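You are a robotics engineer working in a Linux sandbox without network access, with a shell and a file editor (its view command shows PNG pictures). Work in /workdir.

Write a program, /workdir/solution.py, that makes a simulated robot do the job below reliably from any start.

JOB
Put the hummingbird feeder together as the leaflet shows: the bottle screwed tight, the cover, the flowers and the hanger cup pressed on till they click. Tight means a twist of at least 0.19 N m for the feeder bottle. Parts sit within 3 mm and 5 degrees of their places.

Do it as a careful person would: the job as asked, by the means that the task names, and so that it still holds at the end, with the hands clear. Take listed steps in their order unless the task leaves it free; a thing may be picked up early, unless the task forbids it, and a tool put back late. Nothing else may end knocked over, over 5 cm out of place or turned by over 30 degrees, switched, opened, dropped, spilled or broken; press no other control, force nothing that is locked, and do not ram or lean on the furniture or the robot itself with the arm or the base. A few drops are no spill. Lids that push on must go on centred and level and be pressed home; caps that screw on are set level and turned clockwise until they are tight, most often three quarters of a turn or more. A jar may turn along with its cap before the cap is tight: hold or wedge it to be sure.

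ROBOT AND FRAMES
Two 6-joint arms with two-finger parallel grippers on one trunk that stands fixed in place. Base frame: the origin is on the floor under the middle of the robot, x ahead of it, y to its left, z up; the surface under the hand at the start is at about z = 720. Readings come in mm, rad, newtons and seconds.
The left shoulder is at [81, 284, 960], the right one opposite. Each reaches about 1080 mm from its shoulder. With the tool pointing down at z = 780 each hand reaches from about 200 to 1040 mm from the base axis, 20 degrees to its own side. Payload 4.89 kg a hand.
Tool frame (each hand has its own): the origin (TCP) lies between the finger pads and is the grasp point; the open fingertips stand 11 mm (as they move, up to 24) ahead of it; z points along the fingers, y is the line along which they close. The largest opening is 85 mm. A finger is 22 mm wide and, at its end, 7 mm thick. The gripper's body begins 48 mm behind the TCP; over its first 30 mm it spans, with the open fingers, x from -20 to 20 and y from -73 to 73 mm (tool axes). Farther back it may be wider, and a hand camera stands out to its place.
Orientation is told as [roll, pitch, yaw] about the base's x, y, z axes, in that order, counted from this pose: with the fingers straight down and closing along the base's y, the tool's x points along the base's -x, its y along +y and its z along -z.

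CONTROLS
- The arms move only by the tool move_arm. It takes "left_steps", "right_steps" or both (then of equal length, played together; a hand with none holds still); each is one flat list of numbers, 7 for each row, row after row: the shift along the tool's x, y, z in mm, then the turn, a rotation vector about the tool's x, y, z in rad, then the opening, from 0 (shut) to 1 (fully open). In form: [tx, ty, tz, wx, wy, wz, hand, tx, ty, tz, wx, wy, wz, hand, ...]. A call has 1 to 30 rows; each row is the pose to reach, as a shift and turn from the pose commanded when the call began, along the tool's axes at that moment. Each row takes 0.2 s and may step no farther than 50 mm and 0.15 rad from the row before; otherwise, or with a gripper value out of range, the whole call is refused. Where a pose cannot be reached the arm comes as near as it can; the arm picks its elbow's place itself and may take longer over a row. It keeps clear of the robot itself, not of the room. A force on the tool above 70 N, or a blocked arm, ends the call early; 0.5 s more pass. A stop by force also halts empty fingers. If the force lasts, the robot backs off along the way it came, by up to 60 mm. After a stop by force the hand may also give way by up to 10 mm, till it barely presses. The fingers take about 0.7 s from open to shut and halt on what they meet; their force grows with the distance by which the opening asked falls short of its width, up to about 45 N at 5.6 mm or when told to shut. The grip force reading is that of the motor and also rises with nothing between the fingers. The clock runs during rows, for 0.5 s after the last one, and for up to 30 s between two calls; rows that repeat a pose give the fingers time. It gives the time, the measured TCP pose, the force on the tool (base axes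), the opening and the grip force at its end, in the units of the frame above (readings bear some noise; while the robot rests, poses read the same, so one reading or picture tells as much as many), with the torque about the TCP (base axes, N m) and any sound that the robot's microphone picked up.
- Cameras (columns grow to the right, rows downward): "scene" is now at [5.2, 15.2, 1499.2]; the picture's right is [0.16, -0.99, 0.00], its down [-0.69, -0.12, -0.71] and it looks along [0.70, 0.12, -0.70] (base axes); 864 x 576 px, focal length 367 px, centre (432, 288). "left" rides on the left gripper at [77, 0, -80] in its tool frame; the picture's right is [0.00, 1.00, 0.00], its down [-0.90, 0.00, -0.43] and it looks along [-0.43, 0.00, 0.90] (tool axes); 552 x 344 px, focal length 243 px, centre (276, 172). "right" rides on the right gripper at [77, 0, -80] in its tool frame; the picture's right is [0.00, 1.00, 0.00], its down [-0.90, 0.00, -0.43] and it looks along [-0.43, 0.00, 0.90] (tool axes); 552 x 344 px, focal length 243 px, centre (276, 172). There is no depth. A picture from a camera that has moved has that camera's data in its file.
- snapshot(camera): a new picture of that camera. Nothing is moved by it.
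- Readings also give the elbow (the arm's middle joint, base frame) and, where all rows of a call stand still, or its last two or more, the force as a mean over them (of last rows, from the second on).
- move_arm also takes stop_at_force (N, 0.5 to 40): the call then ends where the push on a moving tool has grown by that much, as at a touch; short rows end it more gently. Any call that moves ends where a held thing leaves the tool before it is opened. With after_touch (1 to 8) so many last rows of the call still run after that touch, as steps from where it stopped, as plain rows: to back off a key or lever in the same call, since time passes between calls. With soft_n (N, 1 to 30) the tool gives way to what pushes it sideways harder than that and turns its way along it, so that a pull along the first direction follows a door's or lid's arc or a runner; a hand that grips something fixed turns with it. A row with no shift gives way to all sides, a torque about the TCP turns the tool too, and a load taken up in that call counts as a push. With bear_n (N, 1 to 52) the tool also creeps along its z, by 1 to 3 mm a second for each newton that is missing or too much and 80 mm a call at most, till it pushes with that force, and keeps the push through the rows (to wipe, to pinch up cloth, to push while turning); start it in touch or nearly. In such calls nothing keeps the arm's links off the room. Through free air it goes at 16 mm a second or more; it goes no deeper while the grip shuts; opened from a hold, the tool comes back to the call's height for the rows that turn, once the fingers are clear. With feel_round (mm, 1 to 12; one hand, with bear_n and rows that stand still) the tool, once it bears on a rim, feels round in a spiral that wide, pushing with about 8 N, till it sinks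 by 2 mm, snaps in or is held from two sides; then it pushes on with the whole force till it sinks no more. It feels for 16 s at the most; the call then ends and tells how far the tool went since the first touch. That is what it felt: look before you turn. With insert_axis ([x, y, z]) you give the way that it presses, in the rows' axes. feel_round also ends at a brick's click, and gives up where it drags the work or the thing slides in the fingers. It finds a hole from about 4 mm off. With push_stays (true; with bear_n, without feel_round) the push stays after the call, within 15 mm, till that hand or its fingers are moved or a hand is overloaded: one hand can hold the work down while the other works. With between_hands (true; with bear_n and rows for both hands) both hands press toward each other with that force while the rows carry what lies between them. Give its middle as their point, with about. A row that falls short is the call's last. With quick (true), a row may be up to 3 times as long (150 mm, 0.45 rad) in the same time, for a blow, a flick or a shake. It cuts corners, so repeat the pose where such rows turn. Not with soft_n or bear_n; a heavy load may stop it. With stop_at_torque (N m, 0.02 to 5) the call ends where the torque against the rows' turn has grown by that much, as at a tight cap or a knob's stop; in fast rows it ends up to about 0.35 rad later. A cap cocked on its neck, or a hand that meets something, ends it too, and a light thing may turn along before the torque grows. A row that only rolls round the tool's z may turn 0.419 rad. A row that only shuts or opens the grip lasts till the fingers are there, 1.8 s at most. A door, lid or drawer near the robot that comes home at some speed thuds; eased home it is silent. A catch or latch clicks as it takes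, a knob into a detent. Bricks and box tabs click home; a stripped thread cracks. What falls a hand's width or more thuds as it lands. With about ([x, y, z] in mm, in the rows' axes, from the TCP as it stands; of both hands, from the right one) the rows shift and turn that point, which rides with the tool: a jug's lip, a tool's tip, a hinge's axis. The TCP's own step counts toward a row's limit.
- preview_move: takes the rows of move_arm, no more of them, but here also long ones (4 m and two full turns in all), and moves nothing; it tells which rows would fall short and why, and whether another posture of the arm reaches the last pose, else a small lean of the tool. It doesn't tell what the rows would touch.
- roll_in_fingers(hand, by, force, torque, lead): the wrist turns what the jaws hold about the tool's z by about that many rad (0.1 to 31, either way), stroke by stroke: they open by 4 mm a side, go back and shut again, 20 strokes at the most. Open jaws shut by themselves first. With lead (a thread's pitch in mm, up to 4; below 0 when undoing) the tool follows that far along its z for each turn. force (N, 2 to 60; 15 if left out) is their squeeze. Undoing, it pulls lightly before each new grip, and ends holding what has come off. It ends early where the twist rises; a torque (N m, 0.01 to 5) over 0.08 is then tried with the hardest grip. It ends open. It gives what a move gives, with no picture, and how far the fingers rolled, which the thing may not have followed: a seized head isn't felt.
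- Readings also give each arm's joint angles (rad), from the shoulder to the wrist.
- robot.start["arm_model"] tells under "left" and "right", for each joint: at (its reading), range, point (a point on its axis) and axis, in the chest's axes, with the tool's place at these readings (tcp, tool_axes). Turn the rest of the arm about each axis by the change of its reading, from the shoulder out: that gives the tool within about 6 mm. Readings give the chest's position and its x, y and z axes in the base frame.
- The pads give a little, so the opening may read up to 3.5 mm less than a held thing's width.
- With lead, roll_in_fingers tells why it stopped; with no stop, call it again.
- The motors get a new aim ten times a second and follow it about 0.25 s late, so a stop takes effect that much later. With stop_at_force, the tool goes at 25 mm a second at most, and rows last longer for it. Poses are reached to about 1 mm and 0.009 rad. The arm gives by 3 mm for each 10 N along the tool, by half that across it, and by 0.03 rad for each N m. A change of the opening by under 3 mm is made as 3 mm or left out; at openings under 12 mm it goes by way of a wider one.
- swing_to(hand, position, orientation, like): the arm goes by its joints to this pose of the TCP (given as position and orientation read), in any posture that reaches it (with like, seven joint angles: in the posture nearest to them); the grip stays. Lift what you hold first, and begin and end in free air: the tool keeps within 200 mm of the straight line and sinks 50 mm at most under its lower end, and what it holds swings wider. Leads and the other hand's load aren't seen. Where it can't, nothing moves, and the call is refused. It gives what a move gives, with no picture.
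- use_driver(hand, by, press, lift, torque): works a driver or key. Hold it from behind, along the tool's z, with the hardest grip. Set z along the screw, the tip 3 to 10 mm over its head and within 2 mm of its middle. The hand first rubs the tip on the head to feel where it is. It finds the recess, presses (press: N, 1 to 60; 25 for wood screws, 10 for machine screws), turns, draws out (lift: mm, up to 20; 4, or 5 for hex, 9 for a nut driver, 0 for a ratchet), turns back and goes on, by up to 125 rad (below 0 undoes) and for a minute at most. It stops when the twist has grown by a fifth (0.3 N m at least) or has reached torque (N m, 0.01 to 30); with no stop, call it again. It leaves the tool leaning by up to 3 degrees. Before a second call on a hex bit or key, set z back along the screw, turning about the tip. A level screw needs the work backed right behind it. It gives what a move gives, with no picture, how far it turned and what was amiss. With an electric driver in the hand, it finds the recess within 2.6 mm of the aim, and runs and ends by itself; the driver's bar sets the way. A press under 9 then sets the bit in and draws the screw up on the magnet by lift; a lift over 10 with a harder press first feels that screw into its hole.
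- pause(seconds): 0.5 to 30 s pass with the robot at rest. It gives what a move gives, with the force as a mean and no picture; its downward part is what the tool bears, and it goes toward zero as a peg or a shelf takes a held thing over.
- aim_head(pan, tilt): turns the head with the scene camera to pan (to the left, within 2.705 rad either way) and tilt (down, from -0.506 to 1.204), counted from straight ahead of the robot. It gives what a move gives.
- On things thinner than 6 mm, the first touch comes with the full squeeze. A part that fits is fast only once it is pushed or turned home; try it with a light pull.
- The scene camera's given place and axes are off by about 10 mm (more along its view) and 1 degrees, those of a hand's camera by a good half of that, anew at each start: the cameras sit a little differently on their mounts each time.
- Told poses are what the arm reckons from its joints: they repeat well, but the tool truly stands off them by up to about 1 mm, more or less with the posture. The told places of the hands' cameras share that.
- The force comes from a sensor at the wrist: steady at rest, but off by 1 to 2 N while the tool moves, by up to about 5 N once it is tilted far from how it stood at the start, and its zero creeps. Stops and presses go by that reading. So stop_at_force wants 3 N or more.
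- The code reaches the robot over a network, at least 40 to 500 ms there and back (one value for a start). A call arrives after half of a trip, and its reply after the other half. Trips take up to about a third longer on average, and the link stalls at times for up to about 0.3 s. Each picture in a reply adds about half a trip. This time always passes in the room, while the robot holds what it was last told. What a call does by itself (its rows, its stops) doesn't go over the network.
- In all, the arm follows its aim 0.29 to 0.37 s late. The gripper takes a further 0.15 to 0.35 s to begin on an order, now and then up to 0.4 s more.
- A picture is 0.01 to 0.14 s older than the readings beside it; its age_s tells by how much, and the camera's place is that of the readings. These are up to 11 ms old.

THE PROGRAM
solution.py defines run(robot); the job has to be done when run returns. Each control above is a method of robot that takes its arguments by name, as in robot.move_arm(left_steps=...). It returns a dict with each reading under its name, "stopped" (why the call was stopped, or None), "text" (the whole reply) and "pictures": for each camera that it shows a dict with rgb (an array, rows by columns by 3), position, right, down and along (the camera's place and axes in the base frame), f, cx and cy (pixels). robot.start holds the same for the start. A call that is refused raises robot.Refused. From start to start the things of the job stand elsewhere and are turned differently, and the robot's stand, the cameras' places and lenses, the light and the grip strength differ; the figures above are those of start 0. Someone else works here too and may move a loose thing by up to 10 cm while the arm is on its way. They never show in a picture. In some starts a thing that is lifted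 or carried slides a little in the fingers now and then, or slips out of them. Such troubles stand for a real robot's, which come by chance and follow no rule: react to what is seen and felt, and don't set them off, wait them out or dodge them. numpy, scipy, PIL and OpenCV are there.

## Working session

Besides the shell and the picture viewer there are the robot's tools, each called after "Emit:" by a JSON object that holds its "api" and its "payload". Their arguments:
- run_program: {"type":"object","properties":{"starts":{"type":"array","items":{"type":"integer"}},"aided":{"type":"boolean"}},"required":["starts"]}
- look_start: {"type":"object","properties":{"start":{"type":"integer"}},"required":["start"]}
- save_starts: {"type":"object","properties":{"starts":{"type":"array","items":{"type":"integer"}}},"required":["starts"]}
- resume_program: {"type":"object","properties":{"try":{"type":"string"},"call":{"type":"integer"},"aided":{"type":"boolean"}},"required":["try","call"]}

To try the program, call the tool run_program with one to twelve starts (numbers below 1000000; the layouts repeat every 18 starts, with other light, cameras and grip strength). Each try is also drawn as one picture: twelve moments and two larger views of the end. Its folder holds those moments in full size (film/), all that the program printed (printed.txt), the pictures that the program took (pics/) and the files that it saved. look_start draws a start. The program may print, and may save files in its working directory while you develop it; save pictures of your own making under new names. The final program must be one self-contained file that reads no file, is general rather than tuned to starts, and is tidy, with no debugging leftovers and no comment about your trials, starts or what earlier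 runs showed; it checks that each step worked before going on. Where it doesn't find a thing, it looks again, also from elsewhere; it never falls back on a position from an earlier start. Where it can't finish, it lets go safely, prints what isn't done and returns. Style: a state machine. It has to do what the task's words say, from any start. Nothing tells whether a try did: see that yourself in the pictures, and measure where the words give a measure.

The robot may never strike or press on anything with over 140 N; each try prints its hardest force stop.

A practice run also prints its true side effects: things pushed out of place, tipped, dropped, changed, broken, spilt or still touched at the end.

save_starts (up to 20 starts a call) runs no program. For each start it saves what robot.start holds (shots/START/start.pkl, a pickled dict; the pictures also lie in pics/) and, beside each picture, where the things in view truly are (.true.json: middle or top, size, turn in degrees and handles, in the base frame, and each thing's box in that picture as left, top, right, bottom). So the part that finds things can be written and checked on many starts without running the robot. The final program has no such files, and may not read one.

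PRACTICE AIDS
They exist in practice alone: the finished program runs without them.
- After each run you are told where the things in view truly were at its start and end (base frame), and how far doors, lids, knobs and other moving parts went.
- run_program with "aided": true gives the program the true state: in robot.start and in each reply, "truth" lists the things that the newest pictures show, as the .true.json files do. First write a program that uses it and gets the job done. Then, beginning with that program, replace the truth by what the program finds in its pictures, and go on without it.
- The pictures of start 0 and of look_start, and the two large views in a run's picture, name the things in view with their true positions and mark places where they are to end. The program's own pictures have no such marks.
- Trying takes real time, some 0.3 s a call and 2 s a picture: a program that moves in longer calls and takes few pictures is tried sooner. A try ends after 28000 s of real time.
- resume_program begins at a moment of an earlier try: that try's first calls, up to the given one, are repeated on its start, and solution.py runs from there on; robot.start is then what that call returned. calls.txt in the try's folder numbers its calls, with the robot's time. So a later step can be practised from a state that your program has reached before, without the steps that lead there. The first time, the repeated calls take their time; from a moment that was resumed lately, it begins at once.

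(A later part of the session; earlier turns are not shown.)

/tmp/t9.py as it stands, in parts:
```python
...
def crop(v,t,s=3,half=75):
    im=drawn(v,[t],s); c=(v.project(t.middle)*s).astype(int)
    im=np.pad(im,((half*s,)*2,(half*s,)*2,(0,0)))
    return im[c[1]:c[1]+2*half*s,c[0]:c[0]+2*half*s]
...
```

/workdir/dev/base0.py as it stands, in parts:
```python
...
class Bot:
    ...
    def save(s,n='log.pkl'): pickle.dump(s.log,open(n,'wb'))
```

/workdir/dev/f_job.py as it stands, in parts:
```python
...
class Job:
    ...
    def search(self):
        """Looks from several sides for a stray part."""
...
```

Emit:
{"api": "run_program", "payload": {"starts": [55,56,57,59,60,63,65,66,68,69,70,71], "aided": true}}

```text
start 55: the program ran to its end; ended at 643 s after 263 calls; force stops 0; side effects: none; picture: runs/027_start55/film.png
truly, at the start (base frame, mm): feeder dish middle [723.0, 312.0, 733.0], turned -47.0 degrees; feeder cover middle [956.0, 282.0, 736.0], turned 78.0 degrees; feeder flower middle [657.0, 18.0, 732.0], turned 119.0 degrees; feeder flower middle [852.0, -332.0, 732.0], turned 161.0 degrees; feeder flower middle [703.0, -181.0, 732.0], turned 139.0 degrees; feeder flower middle [926.0, -310.0, 732.0], turned -144.0 degrees; feeder bottle middle [957.0, 37.0, 748.0], turned -23.0 degrees; hanger cup middle [891.0, 513.0, 744.0], turned 153.0 degrees; flower block middle [825.0, -165.0, 729.0], turned -90.0 degrees; bottle block middle [960.0, -120.0, 732.0], turned -90.0 degrees
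truly, at the end (base frame, mm): feeder dish middle [660.0, 161.0, 733.0], turned -61.0 degrees; feeder cover middle [660.0, 161.0, 756.0], turned 58.0 degrees; feeder flower middle [620.0, 152.0, 754.0], turned 134.0 degrees; feeder flower middle [669.0, 121.0, 754.0], turned -125.0 degrees; feeder flower middle [700.0, 171.0, 754.0], turned 167.0 degrees; feeder flower middle [650.0, 201.0, 754.0], turned -113.0 degrees; feeder bottle middle [660.0, 161.0, 831.0], turned -159.0 degrees; hanger cup middle [660.0, 161.0, 931.0], turned -68.0 degrees
the cover is pressed home
the flower is pressed home
the flower is pressed home
the flower is pressed home
the flower is pressed home
the bottle is in the collar
the bottle took 3.0 turns and 0.35 N m; it stands -0.2 mm off its seat
the cup is pressed home
the feeder is put together

start 56: the program ran to its end; ended at 649 s after 268 calls; force stops 0; side effects: none; picture: runs/027_start56/film.png
truly, at the start (base frame, mm): feeder dish middle [791.0, 122.0, 733.0], turned -118.0 degrees; feeder cover middle [582.0, 233.0, 736.0], turned 150.0 degrees; feeder flower middle [627.0, 13.0, 732.0], turned -56.0 degrees; feeder flower middle [912.0, -231.0, 732.0], turned -18.0 degrees; feeder flower middle [763.0, -251.0, 732.0], turned -86.0 degrees; feeder flower middle [613.0, -239.0, 732.0], turned -41.0 degrees; feeder bottle middle [833.0, -338.0, 748.0], turned 65.0 degrees; hanger cup middle [796.0, 435.0, 744.0], turned -42.0 degrees; flower block middle [675.0, -165.0, 729.0], turned -90.0 degrees; bottle block middle [810.0, -120.0, 732.0], turned -90.0 degrees
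truly, at the end (base frame, mm): feeder dish middle [740.0, 99.0, 733.0], turned -141.0 degrees; feeder cover middle [740.0, 99.0, 756.0], turned 159.0 degrees; feeder flower middle [724.0, 137.0, 754.0], turned -71.0 degrees; feeder flower middle [703.0, 83.0, 754.0], turned 35.0 degrees; feeder flower middle [757.0, 62.0, 754.0], turned -83.0 degrees; feeder flower middle [778.0, 116.0, 754.0], turned -23.0 degrees; feeder bottle middle [740.0, 99.0, 831.0], turned -154.0 degrees; hanger cup middle [740.0, 99.0, 931.0], turned 172.0 degrees
the cover is pressed home
the flower is pressed home
the flower is pressed home
the flower is pressed home
the flower is pressed home
the bottle is in the collar
the bottle took 3.0 turns and 0.34 N m; it stands +1.9 mm off its seat
the cup is pressed home
the feeder is put together

start 57: the program ran to its end; ended at 653 s after 287 calls; force stops 0; side effects: none; picture: runs/027_start57/film.png
truly, at the start (base frame, mm): feeder dish middle [822.0, 170.0, 733.0], turned 30.0 degrees; feeder cover middle [627.0, 278.0, 736.0], turned 4.0 degrees; feeder flower middle [905.0, -144.0, 732.0], turned 136.0 degrees; feeder flower middle [896.0, -1.0, 732.0], turned -67.0 degrees; feeder flower middle [677.0, 16.0, 732.0], turned 159.0 degrees; feeder flower middle [841.0, -229.0, 732.0], turned 47.0 degrees; feeder bottle middle [744.0, -81.0, 748.0], turned 1.0 degrees; hanger cup middle [647.0, 158.0, 744.0], turned 165.0 degrees; flower block middle [675.0, -115.0, 729.0], turned -90.0 degrees; bottle block middle [810.0, -70.0, 732.0], turned -90.0 degrees
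truly, at the end (base frame, mm): feeder dish middle [540.0, 58.0, 733.0], turned 37.0 degrees; feeder cover middle [540.0, 58.0, 756.0], turned 6.0 degrees; feeder flower middle [565.0, 89.0, 754.0], turned -137.0 degrees; feeder flower middle [572.0, 32.0, 754.0], turned -69.0 degrees; feeder flower middle [508.0, 83.0, 754.0], turned 175.0 degrees; feeder flower middle [514.0, 26.0, 754.0], turned 104.0 degrees; feeder bottle middle [540.0, 58.0, 831.0], turned 156.0 degrees; hanger cup middle [540.0, 58.0, 931.0], turned 165.0 degrees
the cover is pressed home
the flower is pressed home
the flower is pressed home
the flower is pressed home
the flower is pressed home
the bottle is in the collar
the bottle took 3.0 turns and 0.35 N m; it stands +0.7 mm off its seat
the cup is pressed home
the feeder is put together

start 59: the program ran to its end; ended at 546 s after 253 calls; force stops 0; side effects: none; picture: runs/027_start59/film.png
truly, at the start (base frame, mm): feeder dish middle [803.0, 206.0, 733.0], turned -91.0 degrees; feeder cover middle [669.0, 433.0, 736.0], turned -47.0 degrees; feeder flower middle [624.0, 202.0, 732.0], turned 90.0 degrees; feeder flower middle [984.0, 120.0, 732.0], turned -40.0 degrees; feeder flower middle [638.0, 73.0, 732.0], turned 48.0 degrees; feeder flower middle [670.0, 135.0, 732.0], turned -133.0 degrees; feeder bottle middle [847.0, -151.0, 748.0], turned -164.0 degrees; hanger cup middle [854.0, 394.0, 744.0], turned 95.0 degrees; flower block middle [725.0, -15.0, 729.0], turned -90.0 degrees; bottle block middle [860.0, 30.0, 732.0], turned -90.0 degrees
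truly, at the end (base frame, mm): feeder dish middle [561.0, -61.0, 733.0], turned -101.0 degrees; feeder cover middle [561.0, -61.0, 756.0], turned -71.0 degrees; feeder flower middle [598.0, -79.0, 754.0], turned 88.0 degrees; feeder flower middle [543.0, -98.0, 754.0], turned -131.0 degrees; feeder flower middle [579.0, -25.0, 754.0], turned -29.0 degrees; feeder flower middle [525.0, -43.0, 754.0], turned -142.0 degrees; feeder bottle middle [561.0, -61.0, 831.0], turned 144.0 degrees; hanger cup middle [561.0, -61.0, 931.0], turned 150.0 degrees
the cover is pressed home
the flower is pressed home
the flower is pressed home
the flower is pressed home
the flower is pressed home
the bottle is in the collar
the bottle took 3.0 turns and 0.35 N m; it stands -0.3 mm off its seat
the cup is pressed home
the feeder is put together

start 60: the program ran to its end; ended at 610 s after 271 calls; force stops 0; side effects: none; picture: runs/027_start60/film.png
truly, at the start (base frame, mm): feeder dish middle [615.0, 234.0, 733.0], turned 123.0 degrees; feeder cover middle [840.0, 360.0, 736.0], turned 81.0 degrees; feeder flower middle [890.0, 86.0, 732.0], turned -163.0 degrees; feeder flower middle [795.0, -217.0, 732.0], turned 119.0 degrees; feeder flower middle [882.0, 143.0, 732.0], turned 129.0 degrees; feeder flower middle [650.0, -118.0, 732.0], turned -126.0 degrees; feeder bottle middle [943.0, -50.0, 748.0], turned 53.0 degrees; hanger cup middle [797.0, 185.0, 744.0], turned 109.0 degrees; flower block middle [676.0, -154.0, 729.0], turned -107.0 degrees; bottle block middle [810.0, -70.0, 732.0], turned -90.0 degrees
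truly, at the end (base frame, mm): feeder dish middle [659.0, 82.0, 733.0], turned 100.0 degrees; feeder cover middle [659.0, 82.0, 756.0], turned 70.0 degrees; feeder flower middle [696.0, 100.0, 754.0], turned -137.0 degrees; feeder flower middle [641.0, 120.0, 754.0], turned 120.0 degrees; feeder flower middle [676.0, 45.0, 754.0], turned 120.0 degrees; feeder flower middle [621.0, 65.0, 754.0], turned -109.0 degrees; feeder bottle middle [659.0, 82.0, 831.0], turned 161.0 degrees; hanger cup middle [659.0, 82.0, 931.0], turned 165.0 degrees
the cover is pressed home
the flower is pressed home
the flower is pressed home
the flower is pressed home
the flower is pressed home
the bottle is in the collar
the bottle took 3.0 turns and 0.35 N m; it stands +0.6 mm off its seat
the cup is pressed home
the feeder is put together

start 63: the program ran to its end; ended at 596 s after 269 calls; force stops 0; side effects: none; picture: runs/027_start63/film.png
truly, at the start (base frame, mm): feeder dish middle [845.0, 159.0, 733.0], turned -80.0 degrees; feeder cover middle [851.0, 348.0, 736.0], turned -92.0 degrees; feeder flower middle [659.0, 111.0, 732.0], turned -91.0 degrees; feeder flower middle [630.0, 60.0, 732.0], turned 135.0 degrees; feeder flower middle [864.0, -193.0, 732.0], turned 96.0 degrees; feeder flower middle [599.0, -71.0, 732.0], turned 35.0 degrees; feeder bottle middle [801.0, -92.0, 748.0], turned 17.0 degrees; hanger cup middle [702.0, 512.0, 744.0], turned 172.0 degrees; flower block middle [725.0, -65.0, 729.0], turned -90.0 degrees
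truly, at the end (base frame, mm): feeder dish middle [542.0, 178.0, 733.0], turned -80.0 degrees; feeder cover middle [542.0, 178.0, 756.0], turned -110.0 degrees; feeder flower middle [579.0, 196.0, 754.0], turned -66.0 degrees; feeder flower middle [505.0, 161.0, 754.0], turned 149.0 degrees; feeder flower middle [524.0, 216.0, 754.0], turned -90.0 degrees; feeder flower middle [560.0, 141.0, 754.0], turned 18.0 degrees; feeder bottle middle [542.0, 178.0, 831.0], turned 177.0 degrees; hanger cup middle [542.0, 178.0, 931.0], turned 180.0 degrees
the cover is pressed home
the flower is pressed home
the flower is pressed home
the flower is pressed home
the flower is pressed home
the bottle is in the collar
the bottle took 3.0 turns and 0.34 N m; it stands +0.5 mm off its seat
the cup is pressed home
the feeder is put together

start 65: the program ran to its end; ended at 628 s after 274 calls; force stops 0; side effects: none; picture: runs/027_start65/film.png
truly, at the start (base frame, mm): feeder dish middle [911.0, 177.0, 733.0], turned -174.0 degrees; feeder cover middle [890.0, 401.0, 736.0], turned 111.0 degrees; feeder flower middle [852.0, -263.0, 732.0], turned -176.0 degrees; feeder flower middle [725.0, 142.0, 732.0], turned -166.0 degrees; feeder flower middle [962.0, 13.0, 732.0], turned 45.0 degrees; feeder flower middle [699.0, -116.0, 732.0], turned 107.0 degrees; feeder bottle middle [693.0, 19.0, 748.0], turned -100.0 degrees; hanger cup middle [759.0, 265.0, 744.0], turned -177.0 degrees; flower block middle [825.0, -115.0, 729.0], turned -90.0 degrees
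truly, at the end (base frame, mm): feeder dish middle [580.0, 178.0, 733.0], turned 177.0 degrees; feeder cover middle [580.0, 178.0, 756.0], turned 87.0 degrees; feeder flower middle [549.0, 150.0, 754.0], turned -98.0 degrees; feeder flower middle [552.0, 208.0, 754.0], turned -169.0 degrees; feeder flower middle [610.0, 205.0, 754.0], turned 91.0 degrees; feeder flower middle [607.0, 147.0, 754.0], turned 103.0 degrees; feeder bottle middle [580.0, 178.0, 831.0], turned -172.0 degrees; hanger cup middle [580.0, 178.0, 931.0], turned -164.0 degrees
the cover is pressed home
the flower is pressed home
the flower is pressed home
the flower is pressed home
the flower is pressed home
the bottle is in the collar
the bottle took 3.0 turns and 0.35 N m; it stands +0.1 mm off its seat
the cup is pressed home
the feeder is put together

start 66: the program ran to its end; ended at 695 s after 296 calls; force stops 0; side effects: none; picture: runs/027_start66/film.png
truly, at the start (base frame, mm): feeder dish middle [877.0, 156.0, 733.0], turned 88.0 degrees; feeder cover middle [937.0, 390.0, 736.0], turned -160.0 degrees; feeder flower middle [697.0, -173.0, 732.0], turned -27.0 degrees; feeder flower middle [672.0, -66.0, 732.0], turned -105.0 degrees; feeder flower middle [884.0, -206.0, 732.0], turned 124.0 degrees; feeder flower middle [855.0, -97.0, 732.0], turned -151.0 degrees; feeder bottle middle [1054.0, -129.0, 748.0], turned 5.0 degrees; hanger cup middle [840.0, 550.0, 744.0], turned -150.0 degrees; flower block middle [775.0, -65.0, 729.0], turned -90.0 degrees
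truly, at the end (base frame, mm): feeder dish middle [621.0, 73.0, 733.0], turned 99.0 degrees; feeder cover middle [621.0, 73.0, 756.0], turned -171.0 degrees; feeder flower middle [588.0, 97.0, 754.0], turned -25.0 degrees; feeder flower middle [654.0, 49.0, 754.0], turned -113.0 degrees; feeder flower middle [596.0, 40.0, 754.0], turned 66.0 degrees; feeder flower middle [645.0, 106.0, 754.0], turned -64.0 degrees; feeder bottle middle [621.0, 73.0, 831.0], turned 168.0 degrees; hanger cup middle [621.0, 73.0, 931.0], turned 148.0 degrees
the cover is pressed home
the flower is pressed home
the flower is pressed home
the flower is pressed home
the flower is pressed home
the bottle is in the collar
the bottle took 3.0 turns and 0.39 N m; it stands +0.2 mm off its seat
the cup is pressed home
the feeder is put together

start 68: the program ran to its end; ended at 638 s after 270 calls; force stops 0; side effects: none; picture: runs/027_start68/film.png
truly, at the start (base frame, mm): feeder dish middle [783.0, 223.0, 733.0], turned 72.0 degrees; feeder cover middle [771.0, 580.0, 736.0], turned -19.0 degrees; feeder flower middle [727.0, 402.0, 732.0], turned -167.0 degrees; feeder flower middle [981.0, 43.0, 732.0], turned 61.0 degrees; feeder flower middle [818.0, -210.0, 732.0], turned 127.0 degrees; feeder flower middle [690.0, 29.0, 732.0], turned 78.0 degrees; feeder bottle middle [969.0, 400.0, 748.0], turned 18.0 degrees; hanger cup middle [863.0, 457.0, 744.0], turned 85.0 degrees; flower block middle [775.0, -15.0, 729.0], turned -90.0 degrees; bottle block middle [910.0, 30.0, 732.0], turned -90.0 degrees
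truly, at the end (base frame, mm): feeder dish middle [582.0, 121.0, 733.0], turned 35.0 degrees; feeder cover middle [582.0, 121.0, 756.0], turned -26.0 degrees; feeder flower middle [621.0, 134.0, 754.0], turned -170.0 degrees; feeder flower middle [569.0, 160.0, 754.0], turned 15.0 degrees; feeder flower middle [595.0, 82.0, 754.0], turned 118.0 degrees; feeder flower middle [543.0, 108.0, 754.0], turned 90.0 degrees; feeder bottle middle [582.0, 121.0, 831.0], turned 172.0 degrees; hanger cup middle [582.0, 121.0, 931.0], turned 180.0 degrees
the cover is pressed home
the flower is pressed home
the flower is pressed home
the flower is pressed home
the flower is pressed home
the bottle is in the collar
the bottle took 3.0 turns and 0.35 N m; it stands +0.2 mm off its seat
the cup is pressed home
the feeder is put together

start 69: the program ran to its end; ended at 619 s after 269 calls; force stops 0; side effects: none; picture: runs/027_start69/film.png
truly, at the start (base frame, mm): feeder dish middle [881.0, 47.0, 733.0], turned 101.0 degrees; feeder cover middle [889.0, 296.0, 736.0], turned 143.0 degrees; feeder flower middle [876.0, -302.0, 732.0], turned -132.0 degrees; feeder flower middle [560.0, -274.0, 732.0], turned -75.0 degrees; feeder flower middle [667.0, 0.0, 732.0], turned 170.0 degrees; feeder flower middle [760.0, -262.0, 732.0], turned -90.0 degrees; feeder bottle middle [871.0, -188.0, 748.0], turned 101.0 degrees; hanger cup middle [541.0, 284.0, 744.0], turned 95.0 degrees; flower block middle [725.0, -165.0, 729.0], turned -90.0 degrees; bottle block middle [860.0, -120.0, 732.0], turned -90.0 degrees
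truly, at the end (base frame, mm): feeder dish middle [658.0, 138.0, 733.0], turned 97.0 degrees; feeder cover middle [658.0, 138.0, 756.0], turned 128.0 degrees; feeder flower middle [664.0, 178.0, 754.0], turned -54.0 degrees; feeder flower middle [699.0, 132.0, 754.0], turned -55.0 degrees; feeder flower middle [618.0, 143.0, 754.0], turned 175.0 degrees; feeder flower middle [653.0, 97.0, 754.0], turned -161.0 degrees; feeder bottle middle [658.0, 138.0, 831.0], turned -157.0 degrees; hanger cup middle [658.0, 138.0, 931.0], turned 165.0 degrees
the cover is pressed home
the flower is pressed home
the flower is pressed home
the flower is pressed home
the flower is pressed home
the bottle is in the collar
the bottle took 3.0 turns and 0.34 N m; it stands +1.4 mm off its seat
the cup is pressed home
the feeder is put together

start 70: the program ran to its end; ended at 564 s after 271 calls; force stops 0; side effects: none; picture: runs/027_start70/film.png
truly, at the start (base frame, mm): feeder dish middle [704.0, 251.0, 733.0], turned 96.0 degrees; feeder cover middle [747.0, 497.0, 736.0], turned -91.0 degrees; feeder flower middle [802.0, 126.0, 732.0], turned -92.0 degrees; feeder flower middle [888.0, 182.0, 732.0], turned -15.0 degrees; feeder flower middle [660.0, -60.0, 732.0], turned 146.0 degrees; feeder flower middle [525.0, 154.0, 732.0], turned -144.0 degrees; feeder bottle middle [1017.0, 65.0, 748.0], turned 9.0 degrees; hanger cup middle [814.0, 612.0, 744.0], turned -13.0 degrees; flower block middle [725.0, -15.0, 729.0], turned -90.0 degrees; leaflet middle [1085.0, 401.0, 853.0], turned -90.0 degrees; bottle block middle [860.0, 30.0, 732.0], turned -90.0 degrees
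truly, at the end (base frame, mm): feeder dish middle [705.0, 248.0, 733.0], turned 93.0 degrees; feeder cover middle [705.0, 248.0, 756.0], turned -87.0 degrees; feeder flower middle [733.0, 278.0, 754.0], turned -52.0 degrees; feeder flower middle [677.0, 218.0, 754.0], turned 19.0 degrees; feeder flower middle [735.0, 221.0, 754.0], turned 149.0 degrees; feeder flower middle [675.0, 276.0, 754.0], turned -140.0 degrees; feeder bottle middle [705.0, 248.0, 831.0], turned 155.0 degrees; hanger cup middle [705.0, 248.0, 931.0], turned -179.0 degrees
the cover is pressed home
the flower is pressed home
the flower is pressed home
the flower is pressed home
the flower is pressed home
the bottle is in the collar
the bottle took 3.0 turns and 0.35 N m; it stands +0.1 mm off its seat
the cup is pressed home
the feeder is put together

start 71: the program ran to its end; ended at 896 s after 383 calls; force stops 0; side effects: none; picture: runs/027_start71/film.png
truly, at the start (base frame, mm): feeder dish middle [880.0, 195.0, 733.0], turned 92.0 degrees; feeder cover middle [751.0, 414.0, 736.0], turned -47.0 degrees; feeder flower middle [582.0, 51.0, 732.0], turned -157.0 degrees; feeder flower middle [730.0, 158.0, 732.0], turned 157.0 degrees; feeder flower middle [724.0, 30.0, 732.0], turned 168.0 degrees; feeder flower middle [815.0, 71.0, 732.0], turned -27.0 degrees; feeder bottle middle [991.0, 15.0, 748.0], turned 5.0 degrees; hanger cup middle [766.0, 575.0, 744.0], turned -49.0 degrees; flower block middle [775.0, -65.0, 729.0], turned -90.0 degrees
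truly, at the end (base frame, mm): feeder dish middle [585.0, 198.0, 733.0], turned 102.0 degrees; feeder cover middle [585.0, 198.0, 756.0], turned -49.0 degrees; feeder flower middle [544.0, 200.0, 754.0], turned -154.0 degrees; feeder flower middle [625.0, 195.0, 754.0], turned 161.0 degrees; feeder flower middle [587.0, 238.0, 754.0], turned 101.0 degrees; feeder flower middle [582.0, 157.0, 754.0], turned -85.0 degrees; feeder bottle middle [585.0, 198.0, 831.0], turned -168.0 degrees; hanger cup middle [585.0, 198.0, 931.0], turned 86.0 degrees
lift: the cover has slipped out of the fingers
the cover is pressed home
the flower is pressed home
the flower is pressed home
the flower is pressed home
the flower is pressed home
the bottle is in the collar
the bottle took 3.0 turns and 0.35 N m; it stands -0.7 mm off its seat
mount: the cup has slipped out of the fingers
the cup is pressed home
the feeder is put together
```

```bash
cd /workdir && cat > /tmp/audit.py <<'E'
import sys,glob,re
for d in sorted(sum((glob.glob('/workdir/runs/'+a+'*') for a in sys.argv[1:]),[])):
    t=open(d+'/trace.txt').read().split('\n')
    state=None;out=[];tries=0;cnt={}
    for l in t:
        m=re.match(r'\s+# STATE (\w+)',l)
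        if m:
            if state=='mount' and tries>1: out.append(f'mount x{tries}@{n}')
            state=m.group(1);tries=0;cnt[state]=cnt.get(state,0)+1;continue
        m=re.match(r'(\d+) t',l)
        if m: n=m.group(1)
        if state=='mount' and "{'stop_at_force': 4}" in l: tries+=1
        if state=='mount' and "{'bear_n': 10}" in l and 'gap55' not in l and 'gap56' not in l and 'gap54' not in l: out.append(f'b10@{n}')
        if state=='mount' and re.search(r"'bear_n': (30|38|48|52)",l): out.append(f'hard@{n}')
        if state=='pick' and 'stop_at_force' in l and 'stopped' in l: out.append(f'picktouch@{n}')
        if 'feeder False' in l: out.append(f'fF@{n}')
        if 'thud' in l: out.append(f'thud@{n}')
        m=re.search(r'F\[(.*?)\]',l)
        if m and 'bear_n' not in l and 'move_arm' in l:
            f=sum(float(x)**2 for x in m.group(1).split(','))**.5
            if f>8: out.append(f'F{f:.0f}@{n}{state}')
    print(d[-11:],{k:v for k,v in cnt.items() if k in('approach','pick','lay_down','survey','search')},' '.join(out))
E
python3 /tmp/audit.py 026 027; /tmp/tr 027_start71 | grep -v "map \|mount [lr]" | sed -n '/bottle took/,$p' | head -60
```

```text
026_start54 {'survey': 2, 'approach': 9, 'pick': 9, 'lay_down': 1, 'search': 1} fF@208
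026_start58 {'survey': 1, 'approach': 10, 'pick': 10, 'lay_down': 2} hard@267
026_start61 {'survey': 1, 'approach': 8, 'pick': 8, 'lay_down': 1} 
026_start62 {'survey': 1, 'approach': 10, 'pick': 10, 'lay_down': 2} 
026_start64 {'survey': 1, 'approach': 11, 'pick': 11, 'lay_down': 3} hard@295
026_start67 {'survey': 3, 'approach': 13, 'pick': 13, 'lay_down': 3} hard@372
027_start55 {'survey': 1, 'approach': 9, 'pick': 8, 'lay_down': 1} 
027_start56 {'survey': 1, 'approach': 9, 'pick': 9, 'lay_down': 2} 
027_start57 {'survey': 1, 'approach': 10, 'pick': 10, 'lay_down': 3} b10@277
027_start59 {'survey': 1, 'approach': 8, 'pick': 8, 'lay_down': 1} hard@244
027_start60 {'survey': 1, 'approach': 9, 'pick': 9, 'lay_down': 2} b10@261
027_start63 {'survey': 1, 'approach': 9, 'pick': 9, 'lay_down': 2} b10@259
027_start65 {'survey': 1, 'approach': 9, 'pick': 9, 'lay_down': 2} 
027_start66 {'survey': 1, 'approach': 10, 'pick': 10, 'lay_down': 2} b10@160 mount x2@174
027_start68 {'survey': 1, 'approach': 9, 'pick': 9, 'lay_down': 2} b10@260
027_start69 {'survey': 1, 'approach': 9, 'pick': 9, 'lay_down': 2} hard@260
027_start70 {'survey': 1, 'approach': 9, 'pick': 9, 'lay_down': 2} hard@262
027_start71 {'survey': 3, 'approach': 12, 'pick': 12, 'lay_down': 2, 'search': 2} fF@90 fF@339 b10@373
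PRINT the bottle took 3.0 turns and 0.35 N m; it stands -0.7 mm off its seat
STATE choose cpu59
STATE approach cpu59
pic 72 det cup [766. 575. 744.] tilt92.0 s0.80 ERR[-0.1 -0.3 0.1] truetilt92
STATE pick cpu59
295 t702.2 left n13 {'saf': 7} p[765.6, 575.3, 748.6] F[0.3, -0.2, -0.7] Tz0.02 gap64.4 
STATE lift cpu60
pic 74 held cup [787. 549. 822.] tilt91.6 s0.93 ERR[ 0.1 -0.7 1.1] truetilt92 seen0.64 surp0.7 dfoot [-0.1 -0.1 -0.4] dang 0.4 foot [767.9 571.6 822.9]
STATE mount cpu60
302 t710.5 left n22 {} p[719.7, 462.1, 867.1] F[0.4, 0.0, -1.3] Tz0.04 gap0.0 STOP 7 (left hand): the held thing left the tool; the comman 
303 t712.0 pause right n0 {'seconds': 0.8} p[451.7, -600.7, 1079.0] F[0.1, -0.3, -0.3] Tz0.0 gap0.0 
PRINT mount: the cup has slipped out of the fingers
STATE recover cpu60
STATE survey cpu60
307 t719.7 aim_head right n0 {'pan': 0.1, 'tilt': 0.8} p[451.7, -600.6, 1079.0] F[0.5, -0.5, 0.2] Tz0.01 gap0.0 
STATE search cpu63
pic 87 feeder True dish [584. 197. 733.] tilt0.0 s0.00 ERR[ 0.1 -0.7 0. ] truetilt0 yaw-3.8 off x161.05 y-384.56 z102.9
pic 88 feeder None dish [584. 197. 733.] tilt0.0 s0.00 ERR[ 0.1 -0.7 0. ] truetilt0 yaw-3.8 
pic 89 feeder False dish [584. 197. 733.] tilt0.0 s0.00 ERR[ 0.1 -0.7 0. ] truetilt0 yaw-3.8 
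pic 90 feeder True dish [584. 196. 733.] tilt0.0 s0.00 ERR[-0.2 -1.7 0. ] truetilt0 yaw-4.1 
pic 90 stray cup [840. 348. 748.] tilt19.3 s0.74 ERR[ 2. 2.4 -2.4] truetilt0 propped
true cup [((838.0, 346.0, 750.0), 0)] 4 views
STATE choose cpu64
STATE approach cpu64
pic 91 det cup [838. 346. 750.] tilt0.0 s0.70 ERR[ 0.3 0.2 -0.5] truetilt0
pic 92 det cup [839. 347. 750.] tilt0.0 s0.76 ERR[ 0.5 0.6 -0.5] truetilt0
STATE pick cpu65
351 t837.6 left n12 {'saf': 7} p[838.0, 345.4, 755.0] F[0.8, 0.0, 0.5] Tz0.03 gap68.3 
pic 94 det cup [839. 347. 750.] tilt0.0 s0.77 ERR[ 0.6 0.7 -0.5] truetilt0
STATE approach cpu65
pic 95 det cup [838. 347. 750.] tilt0.0 s0.77 ERR[ 0.4 0.6 -0.5] truetilt0
STATE pick cpu65
359 t848.9 left n12 {'saf': 7} p[839.0, 345.9, 747.8] F[0.9, -0.4, 0.5] Tz-0.01 gap68.3 
STATE lift cpu65
pic 97 held cup [839. 347. 822.] tilt6.6 s0.68 ERR[ 0.3 1.4 -4.9] truetilt1 seen0.63 surp2.0 dfoot [-0.9 0. -0.5] dang 2.4 foot [840.1 350.7 792.8]
STATE mount cpu65
pic 99 held cup [582. 197. 972.] tilt6.2 s0.86 ERR[ 0.1 -0.4 1.2] truetilt6 seen0.58 surp2.0 dfoot [ 5.5 0.2 -10.1] dang 6.2 foot [579.2 195.3 942.8]
pic 99 feeder True dish [584. 197. 733.] tilt0.0 s0.00 ERR[-0.1 -0.5 0. ] truetilt0 yaw-3.6 off x5.20 y0.27 z222.8
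pic 100 held cup [584. 198. 947.] tilt0.2 s0.85 ERR[-0.5 -0.4 1. ] truetilt0 seen0.58 surp0.2 dfoot [-0. 0. 0.] dang 0.2 foot [583.5 197.7 917.5]
pic 100 feeder True dish [584. 197. 733.] tilt0.0 s0.00 ERR[-0.3 -0.7 0. ] truetilt0 yaw-3.5 off x0.10 y-0.37 z197.5
371 t865.6 left n10 {'saf': 4} p[584.7, 198.1, 932.2] F[0.6, -0.7, 0.2] Tz-0.01 gap46.8 STOP 4 
372 t867.6 left n9 {'saf': 7} p[584.4, 197.9, 926.9] F[-0.1, -0.6, 1.9] Tz-0.01 gap46.8 STOP 6 
373 t870.5 left n10 {'bear_n': 10} p[584.6, 197.7, 926.8] F[-0.9, -0.3, 9.7] Tz-0.01 gap46.8 
374 t873.3 left n10 {'bear_n': 28} p[584.8, 197.4, 925.5] F[-4.2, 1.1, 27.5] Tz-0.01 gap46.8 ['heard: snap']
375 t875.4 left n6 {'bear_n': 2} p[584.6, 197.6, 925.6] F[0.3, 0.0, 2.8] Tz-0.01 gap46.8 
PRINT the cup is pressed home
STATE choose cpu66
STATE inspect cpu66
pic 101 feeder True dish [585. 198. 733.] tilt0.0 s0.00 ERR[-0.2 -0.4 0. ] truetilt0 yaw-3.6 
pic 102 feeder True dish [584. 198. 733.] tilt0.0 s0.00 ERR[-1.1 -0.5 0. ] truetilt0 yaw-3.7 
STATE finish cpu66
PRINT the feeder is put together
```

```bash
cd /workdir && grep -n "" runs/027_start66/trace.txt | sed -n '/^[0-9]*:148 t/,/^[0-9]*:175 t/p' | cut -c1-200 | sed 's/(\(left\|right\) hand): the force on the tool changed[a-z ,.]*//'; for r in 57 60 63 68; do /tmp/tr 027_start$r | tail -14 | head -9; echo; done
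```

```text
182:148 t331.3 move_arm left n1 {} p[876.0, -197.2, 757.0] F[-2.9, -0.2, -1.5] Tz0.19 gap29.2  
183:   # STATE lift cpu50
184:149 t332.8 move_arm left n3 {} p[876.1, -197.0, 769.1] F[-2.3, -0.1, -1.9] Tz0.13 gap29.2  
185:150 t334.4 move_arm left n4 {} p[855.7, -176.6, 835.4] F[-2.7, 0.0, -1.7] Tz0.14 gap29.2  
186:   # pic 43 held flower [ 861. -182.  811.] tilt8.1 s0.66 ERR[-3.4  4.1  0.2] truetilt0 seen0.77 surp3.8 dfoot [-0.2 -0.1 -1. ] dang 7.9 foot [ 861.9 -182.9  799.4]
187:   # STATE mount cpu50
188:153 t339.8 move_arm left n17 {} p[597.7, 46.4, 811.8] F[-1.4, 1.2, 0.0] Tz0.11 gap29.2  
189:   # pic 45 held flower [597.  44. 787.] tilt6.9 s0.70 ERR[0.8 5.6 0.5] truetilt8 seen0.80 surp4.0 dfoot [ 2.  -0.1 -0.9] dang 6.8 foot [596.9  45.  774.6]
190:   # pic 45 feeder True dish [622.  79. 733.] tilt0.0 s0.00 ERR[-0.1  1.6  0. ] truetilt0 yaw-34.3 off x-0.01 y1.92 z54.6
191:155 t342.8 move_arm left n7 {} p[600.8, 49.9, 798.8] F[-1.9, 1.4, -0.2] Tz0.19 gap29.2  
192:   # pic 46 held flower [599.  43. 774.] tilt2.5 s0.64 ERR[1.3 5.4 0.2] truetilt1 seen0.78 surp1.7 dfoot [-1.1 -0.1  0.6] dang 2.4 foot [599.1  42.9 762.2]
193:   # pic 46 feeder True dish [622.  79. 733.] tilt0.0 s0.00 ERR[-0.   1.6  0. ] truetilt0 yaw-33.9 off x-1.60 y-0.30 z42.2
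194:157 t345.0 move_arm left n3 {} p[600.2, 51.0, 793.2] F[-1.5, 1.6, -0.4] Tz0.16 gap29.2  
195:158 t346.6 move_arm left n12 {'stop_at_force': 4} p[600.4, 50.3, 788.7] F[-1.2, 1.2, 0.5] Tz0.14 gap29.2 stopped in row 5 
196:159 t348.0 move_arm left n10 {'stop_at_force': 7} p[600.4, 50.4, 788.7] F[-1.7, 1.1, 1.0] Tz0.15 gap29.2 stopped in row 3 
197:160 t350.9 move_arm left n10 {'bear_n': 10} p[600.6, 50.3, 788.7] F[-3.8, 2.1, 9.8] Tz0.13 gap29.2  
198:161 t353.0 move_arm left n6 {'bear_n': 2} p[600.1, 50.1, 788.8] F[-1.5, 1.3, 2.6] Tz0.11 gap29.2  
199:162 t354.5 move_arm left n3 {} p[600.0, 49.9, 800.4] F[-1.7, 1.3, -0.9] Tz0.14 gap29.2  
200:164 t357.3 move_arm left n7 {} p[599.9, 50.0, 812.9] F[-1.5, 1.3, -0.8] Tz0.13 gap29.2  
201:   # pic 48 held flower [599.  45. 788.] tilt2.8 s0.71 ERR[1.  5.6 0.7] truetilt4 seen0.81 surp2.5 dfoot [ 0.7  0.1 -0. ] dang 2.7 foot [599.2  45.1 775.7]
202:   # pic 48 feeder True dish [622.  78. 733.] tilt0.0 s0.00 ERR[-0.2  1.4  0. ] truetilt0 yaw-34.5 off x0.62 y-0.49 z55.7
203:166 t359.9 move_arm left n7 {} p[600.0, 51.2, 798.6] F[-1.6, 1.5, -0.5] Tz0.16 gap29.2  
204:   # pic 49 held flower [599.  44. 774.] tilt3.3 s0.52 ERR[ 0.5  4.8 -0.5] truetilt1 seen0.79 surp2.1 dfoot [-0.9 -0.1  0.9] dang 3.0 foot [598.1  43.2 761.6]
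205:   # pic 49 feeder True dish [622.  79. 733.] tilt0.0 s0.00 ERR[-0.1  1.5  0. ] truetilt0 yaw-33.8 off x-1.37 y0.73 z41.6
206:168 t362.1 move_arm left n3 {} p[600.1, 51.2, 792.9] F[-1.4, 1.3, -0.3] Tz0.13 gap29.2  
207:169 t364.8 move_arm left n12 {'stop_at_force': 4} p[600.2, 50.6, 781.5] F[-1.7, 1.1, 1.6] Tz0.14 gap29.2 stopped in row 10 
208:170 t367.6 move_arm left n10 {'bear_n': 20} p[600.3, 50.1, 780.0] F[-2.4, -1.5, 19.0] Tz-0.01 gap29.2  ['heard: snap']
209:171 t369.7 move_arm left n6 {'bear_n': 2} p[599.8, 50.2, 780.1] F[-1.3, 1.1, 2.3] Tz0.12 gap29.2  
210:   # PRINT the flower is pressed home
211:172 t371.1 move_arm left n1 {} p[599.9, 50.3, 779.0] F[-0.9, 1.1, -0.3] Tz0.08 gap40.7  
212:173 t372.6 move_arm left n3 {} p[602.7, 68.3, 803.5] F[-1.3, 1.3, -0.7] Tz0.11 gap40.7  
213:174 t374.3 move_arm left n4 {} p[602.5, 67.7, 848.1] F[-1.3, 1.1, -1.1] Tz0.09 gap40.7  
214:   # STATE choose cpu52
215:175 t380.6 move_arm left n25 {} p[450.1, 600.3, 1081.3] F[0.0, -0.3, -0.1] Tz0.0 gap40.3  
pic 63 held cup [536. 58. 948.] tilt0.7 s0.80 ERR[-2.4 1.3 1.3] truetilt2 seen0.63 surp1.2 dfoot [ 0.4 -0.1 -1. ] dang 0.9 foot [535.9 58.2 918.8]
pic 63 feeder True dish [538. 58. 733.] tilt0.0 s0.00 ERR[-0.8 -0.3 0. ] truetilt0 yaw-39.2 off x2.38 y0.15 z198.8
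275 t623.8 left n10 {'saf': 4} p[536.4, 57.7, 936.2] F[0.4, 0.2, 1.4] Tz-0.12 gap47.6 STOP 4 
276 t625.2 left n9 {'saf': 7} p[536.2, 57.9, 935.8] F[0.6, 0.1, 1.1] Tz-0.12 gap47.6 STOP 4 
277 t628.0 left n10 {'bear_n': 10} p[536.1, 57.9, 930.8] F[-0.5, 0.3, 10.0] Tz-0.09 gap47.6 
278 t630.8 left n10 {'bear_n': 28} p[535.4, 58.0, 929.3] F[0.5, -0.1, 25.1] Tz-0.02 gap47.6 ['heard: snap']
279 t632.7 left n6 {'bear_n': 2} p[536.7, 57.7, 929.9] F[0.4, -0.6, 0.7] Tz-0.13 gap47.6 
PRINT the cup is pressed home
STATE choose cpu58

pic 61 held cup [660. 82. 947.] tilt0.3 s0.78 ERR[ 0.6 -1. -0.1] truetilt0 seen0.65 surp0.2 dfoot [ 0.2 -0.1 -0. ] dang 0.3 foot [659.5 82. 917.4]
pic 61 feeder True dish [659. 82. 733.] tilt0.0 s0.00 ERR[-1. -0.4 0. ] truetilt0 yaw25.1 off x-0.38 y-0.55 z197.4
259 t580.0 left n11 {'saf': 4} p[654.1, 82.9, 937.9] F[0.0, -0.1, 1.2] Tz0.09 gap47.6 STOP 5 
260 t581.5 left n9 {'saf': 7} p[654.7, 83.5, 937.0] F[-1.0, -0.4, 0.6] Tz0.1 gap47.6 STOP 4 
261 t584.3 left n10 {'bear_n': 10} p[654.3, 83.5, 932.0] F[-0.2, -0.2, 10.1] Tz0.09 gap47.6 
262 t587.1 left n10 {'bear_n': 28} p[654.0, 83.6, 931.0] F[0.3, -0.3, 25.7] Tz0.12 gap47.6 ['heard: snap']
263 t589.1 left n6 {'bear_n': 2} p[654.5, 83.6, 931.2] F[0.5, -0.6, 1.5] Tz0.1 gap47.6 
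PRINT the cup is pressed home
STATE choose cpu55

pic 60 held cup [541. 179. 948.] tilt0.6 s0.86 ERR[-0.9 -0.2 0.3] truetilt0 seen0.65 surp0.5 dfoot [ 0.4 0. -0.5] dang 0.3 foot [541.4 178.8 918.8]
pic 60 feeder True dish [541. 178. 733.] tilt0.0 s0.00 ERR[-0.8 -0.5 0. ] truetilt0 yaw-64.6 off x-0.21 y-0.30 z198.8
257 t567.0 left n10 {'saf': 4} p[537.4, 178.5, 931.8] F[0.2, 1.9, -0.4] Tz-0.19 gap47.9 STOP 7 
258 t568.4 left n6 {'saf': 7} p[537.3, 178.5, 931.8] F[0.3, 1.8, -0.6] Tz-0.2 gap47.9 STOP 4 
259 t571.1 left n10 {'bear_n': 10} p[537.3, 178.4, 931.6] F[0.5, 2.3, 8.3] Tz-0.2 gap47.9 
260 t573.9 left n10 {'bear_n': 28} p[536.9, 178.7, 930.0] F[0.1, 3.7, 27.4] Tz-0.17 gap47.9 ['heard: snap']
261 t575.8 left n6 {'bear_n': 2} p[537.2, 178.9, 930.2] F[0.9, 2.1, 1.3] Tz-0.19 gap47.9 
PRINT the cup is pressed home
STATE choose cpu44

pic 60 held cup [583. 121. 947.] tilt0.4 s0.72 ERR[0.1 0.2 1.1] truetilt1 seen0.65 surp0.6 dfoot [ 0.6 0.1 -0.5] dang 0.5 foot [583. 121.4 917.6]
pic 60 feeder True dish [583. 121. 733.] tilt0.0 s0.00 ERR[ 2.9 -0.5 0. ] truetilt0 yaw20.0 off x-0.07 y-0.86 z197.6
258 t606.3 left n11 {'saf': 4} p[577.7, 120.5, 938.9] F[0.6, 3.8, -0.6] Tz-0.39 gap47.7 STOP 4 
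259 t607.8 left n10 {'saf': 7} p[577.1, 120.5, 937.8] F[0.3, 3.7, 0.2] Tz-0.36 gap47.7 STOP 4 
260 t610.7 left n10 {'bear_n': 10} p[577.5, 120.5, 932.1] F[0.6, 4.2, 9.3] Tz-0.41 gap47.7 
261 t613.7 left n10 {'bear_n': 28} p[577.3, 120.2, 930.7] F[-0.8, 5.5, 29.5] Tz-0.43 gap47.7 ['heard: snap']
262 t615.8 left n6 {'bear_n': 2} p[577.5, 120.2, 930.8] F[0.1, 4.6, 4.7] Tz-0.46 gap47.7 
PRINT the cup is pressed home
STATE choose cpu46
```

```bash
cd /workdir && sed -n 168,186p runs/027_start66/trace.txt | cut -c1-200; grep "mount [lr]" runs/027_start66/trace.txt; cat /tmp/v.py; python3 /tmp/v.py 027_start66 "[41,42,43,45]" 1 "(0,0,552,344)" 2
```

```text
137 t309.4 move_arm left n10 {'bear_n': 20} p[644.5, 110.9, 779.8] F[-4.3, 2.0, 18.6] Tz-0.01 gap29.2  ['heard: snap']
138 t311.5 move_arm left n6 {'bear_n': 2} p[644.5, 111.0, 779.9] F[-0.1, -0.6, 0.8] Tz0.0 gap29.2  
   # PRINT the flower is pressed home
139 t312.9 move_arm left n1 {} p[644.5, 111.0, 779.9] F[-0.4, -0.4, 0.6] Tz0.01 gap39.7  
140 t314.4 move_arm left n3 {} p[639.4, 108.5, 808.8] F[-0.5, -0.3, -0.3] Tz0.0 gap39.7  
141 t316.1 move_arm left n4 {} p[639.4, 109.2, 854.3] F[-0.4, -0.4, -0.3] Tz0.0 gap39.7  
   # STATE choose cpu48
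   # STATE approach cpu49
142 t322.0 move_arm left n18 {} p[856.3, -177.6, 834.5] F[-3.0, -0.2, -1.6] Tz0.19 gap61.5  
   # pic 41 det flower [ 883. -204.  732.] tilt0.0 s0.82 ERR[-1.5  2.3  0. ] truetilt0
   # STATE pick cpu50
144 t324.2 move_arm left n3 {} p[856.2, -176.6, 835.8] F[-3.0, 0.0, -1.4] Tz0.18 gap45.6  
145 t325.7 move_arm left n3 {} p[861.6, -183.3, 811.1] F[-2.9, -0.1, -1.3] Tz0.18 gap45.6  
146 t329.2 move_arm left n13 {'stop_at_force': 7} p[876.1, -197.0, 756.8] F[-2.6, -0.5, -1.4] Tz0.18 gap45.6  
148 t331.3 move_arm left n1 {} p[876.0, -197.2, 757.0] F[-2.9, -0.2, -1.5] Tz0.19 gap29.2  
   # STATE lift cpu50
149 t332.8 move_arm left n3 {} p[876.1, -197.0, 769.1] F[-2.3, -0.1, -1.9] Tz0.13 gap29.2  
150 t334.4 move_arm left n4 {} p[855.7, -176.6, 835.4] F[-2.7, 0.0, -1.7] Tz0.14 gap29.2  
   # pic 43 held flower [ 861. -182.  811.] tilt8.1 s0.66 ERR[-3.4  4.1  0.2] truetilt0 seen0.77 surp3.8 dfoot [-0.2 -0.1 -1. ] dang 7.9 foot [ 861.9 -182.9  799.4]
   # mount left [ 83.56  -2.18 -76.19] [-0.3503 -0.3491  1.535 ]
   # mount right [ 80.95  -0.17 -82.44] [-0.3433 -0.3517  1.5342]
exec(open('/tmp/ld.py').read())
L=load(sys.argv[1]); ks=eval(sys.argv[2]); s=int(sys.argv[3]); box=eval(sys.argv[4]) if len(sys.argv)>4 else None
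sheet([show(L[k],s,box) for k in ks],int(sys.argv[5]) if len(sys.argv)>5 else 2,'/tmp/o.png',ks)
```

View /tmp/o.png

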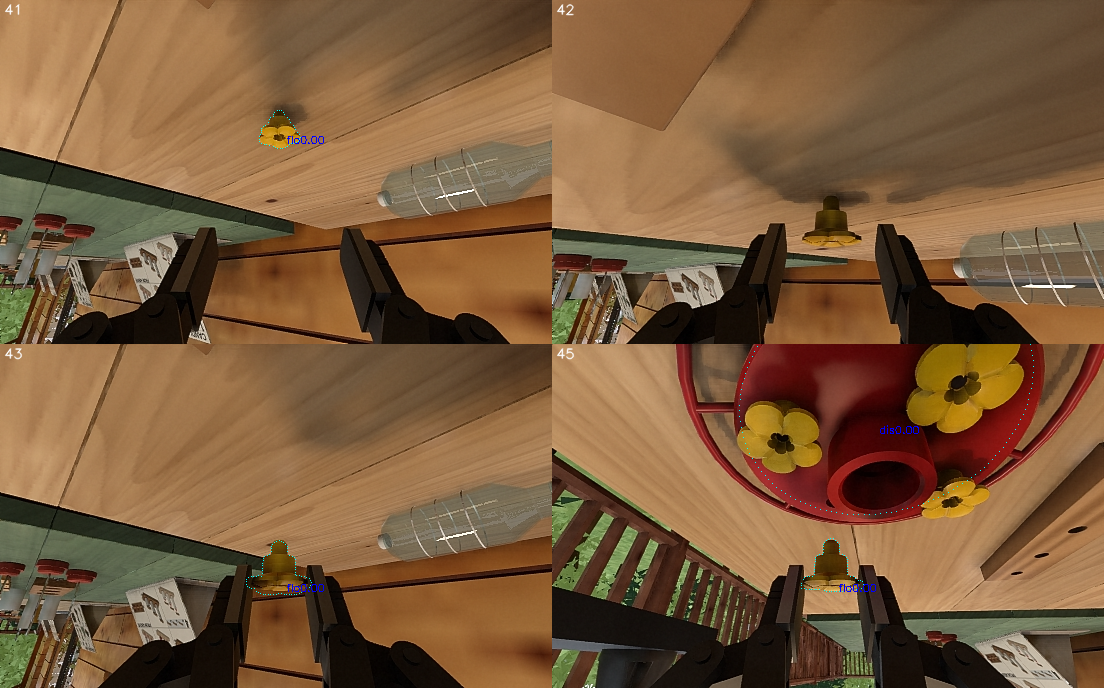

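```bash
cd /workdir && python3 - <<'E'
from PIL import Image
im=Image.open('start0/pics/000_scene.png'); print(im.size)
im.crop((200,80,760,420)).resize((1400,850),Image.LANCZOS).save('/tmp/o.png')
E
ls start0 start0/pics; cat start0/pics/*true* 2>/dev/null | head -50
```

```text
(864, 576)
start0:
pics

start0/pics:
000_left.json
000_left.png
000_right.json
000_right.png
000_scene.json
000_scene.png
```

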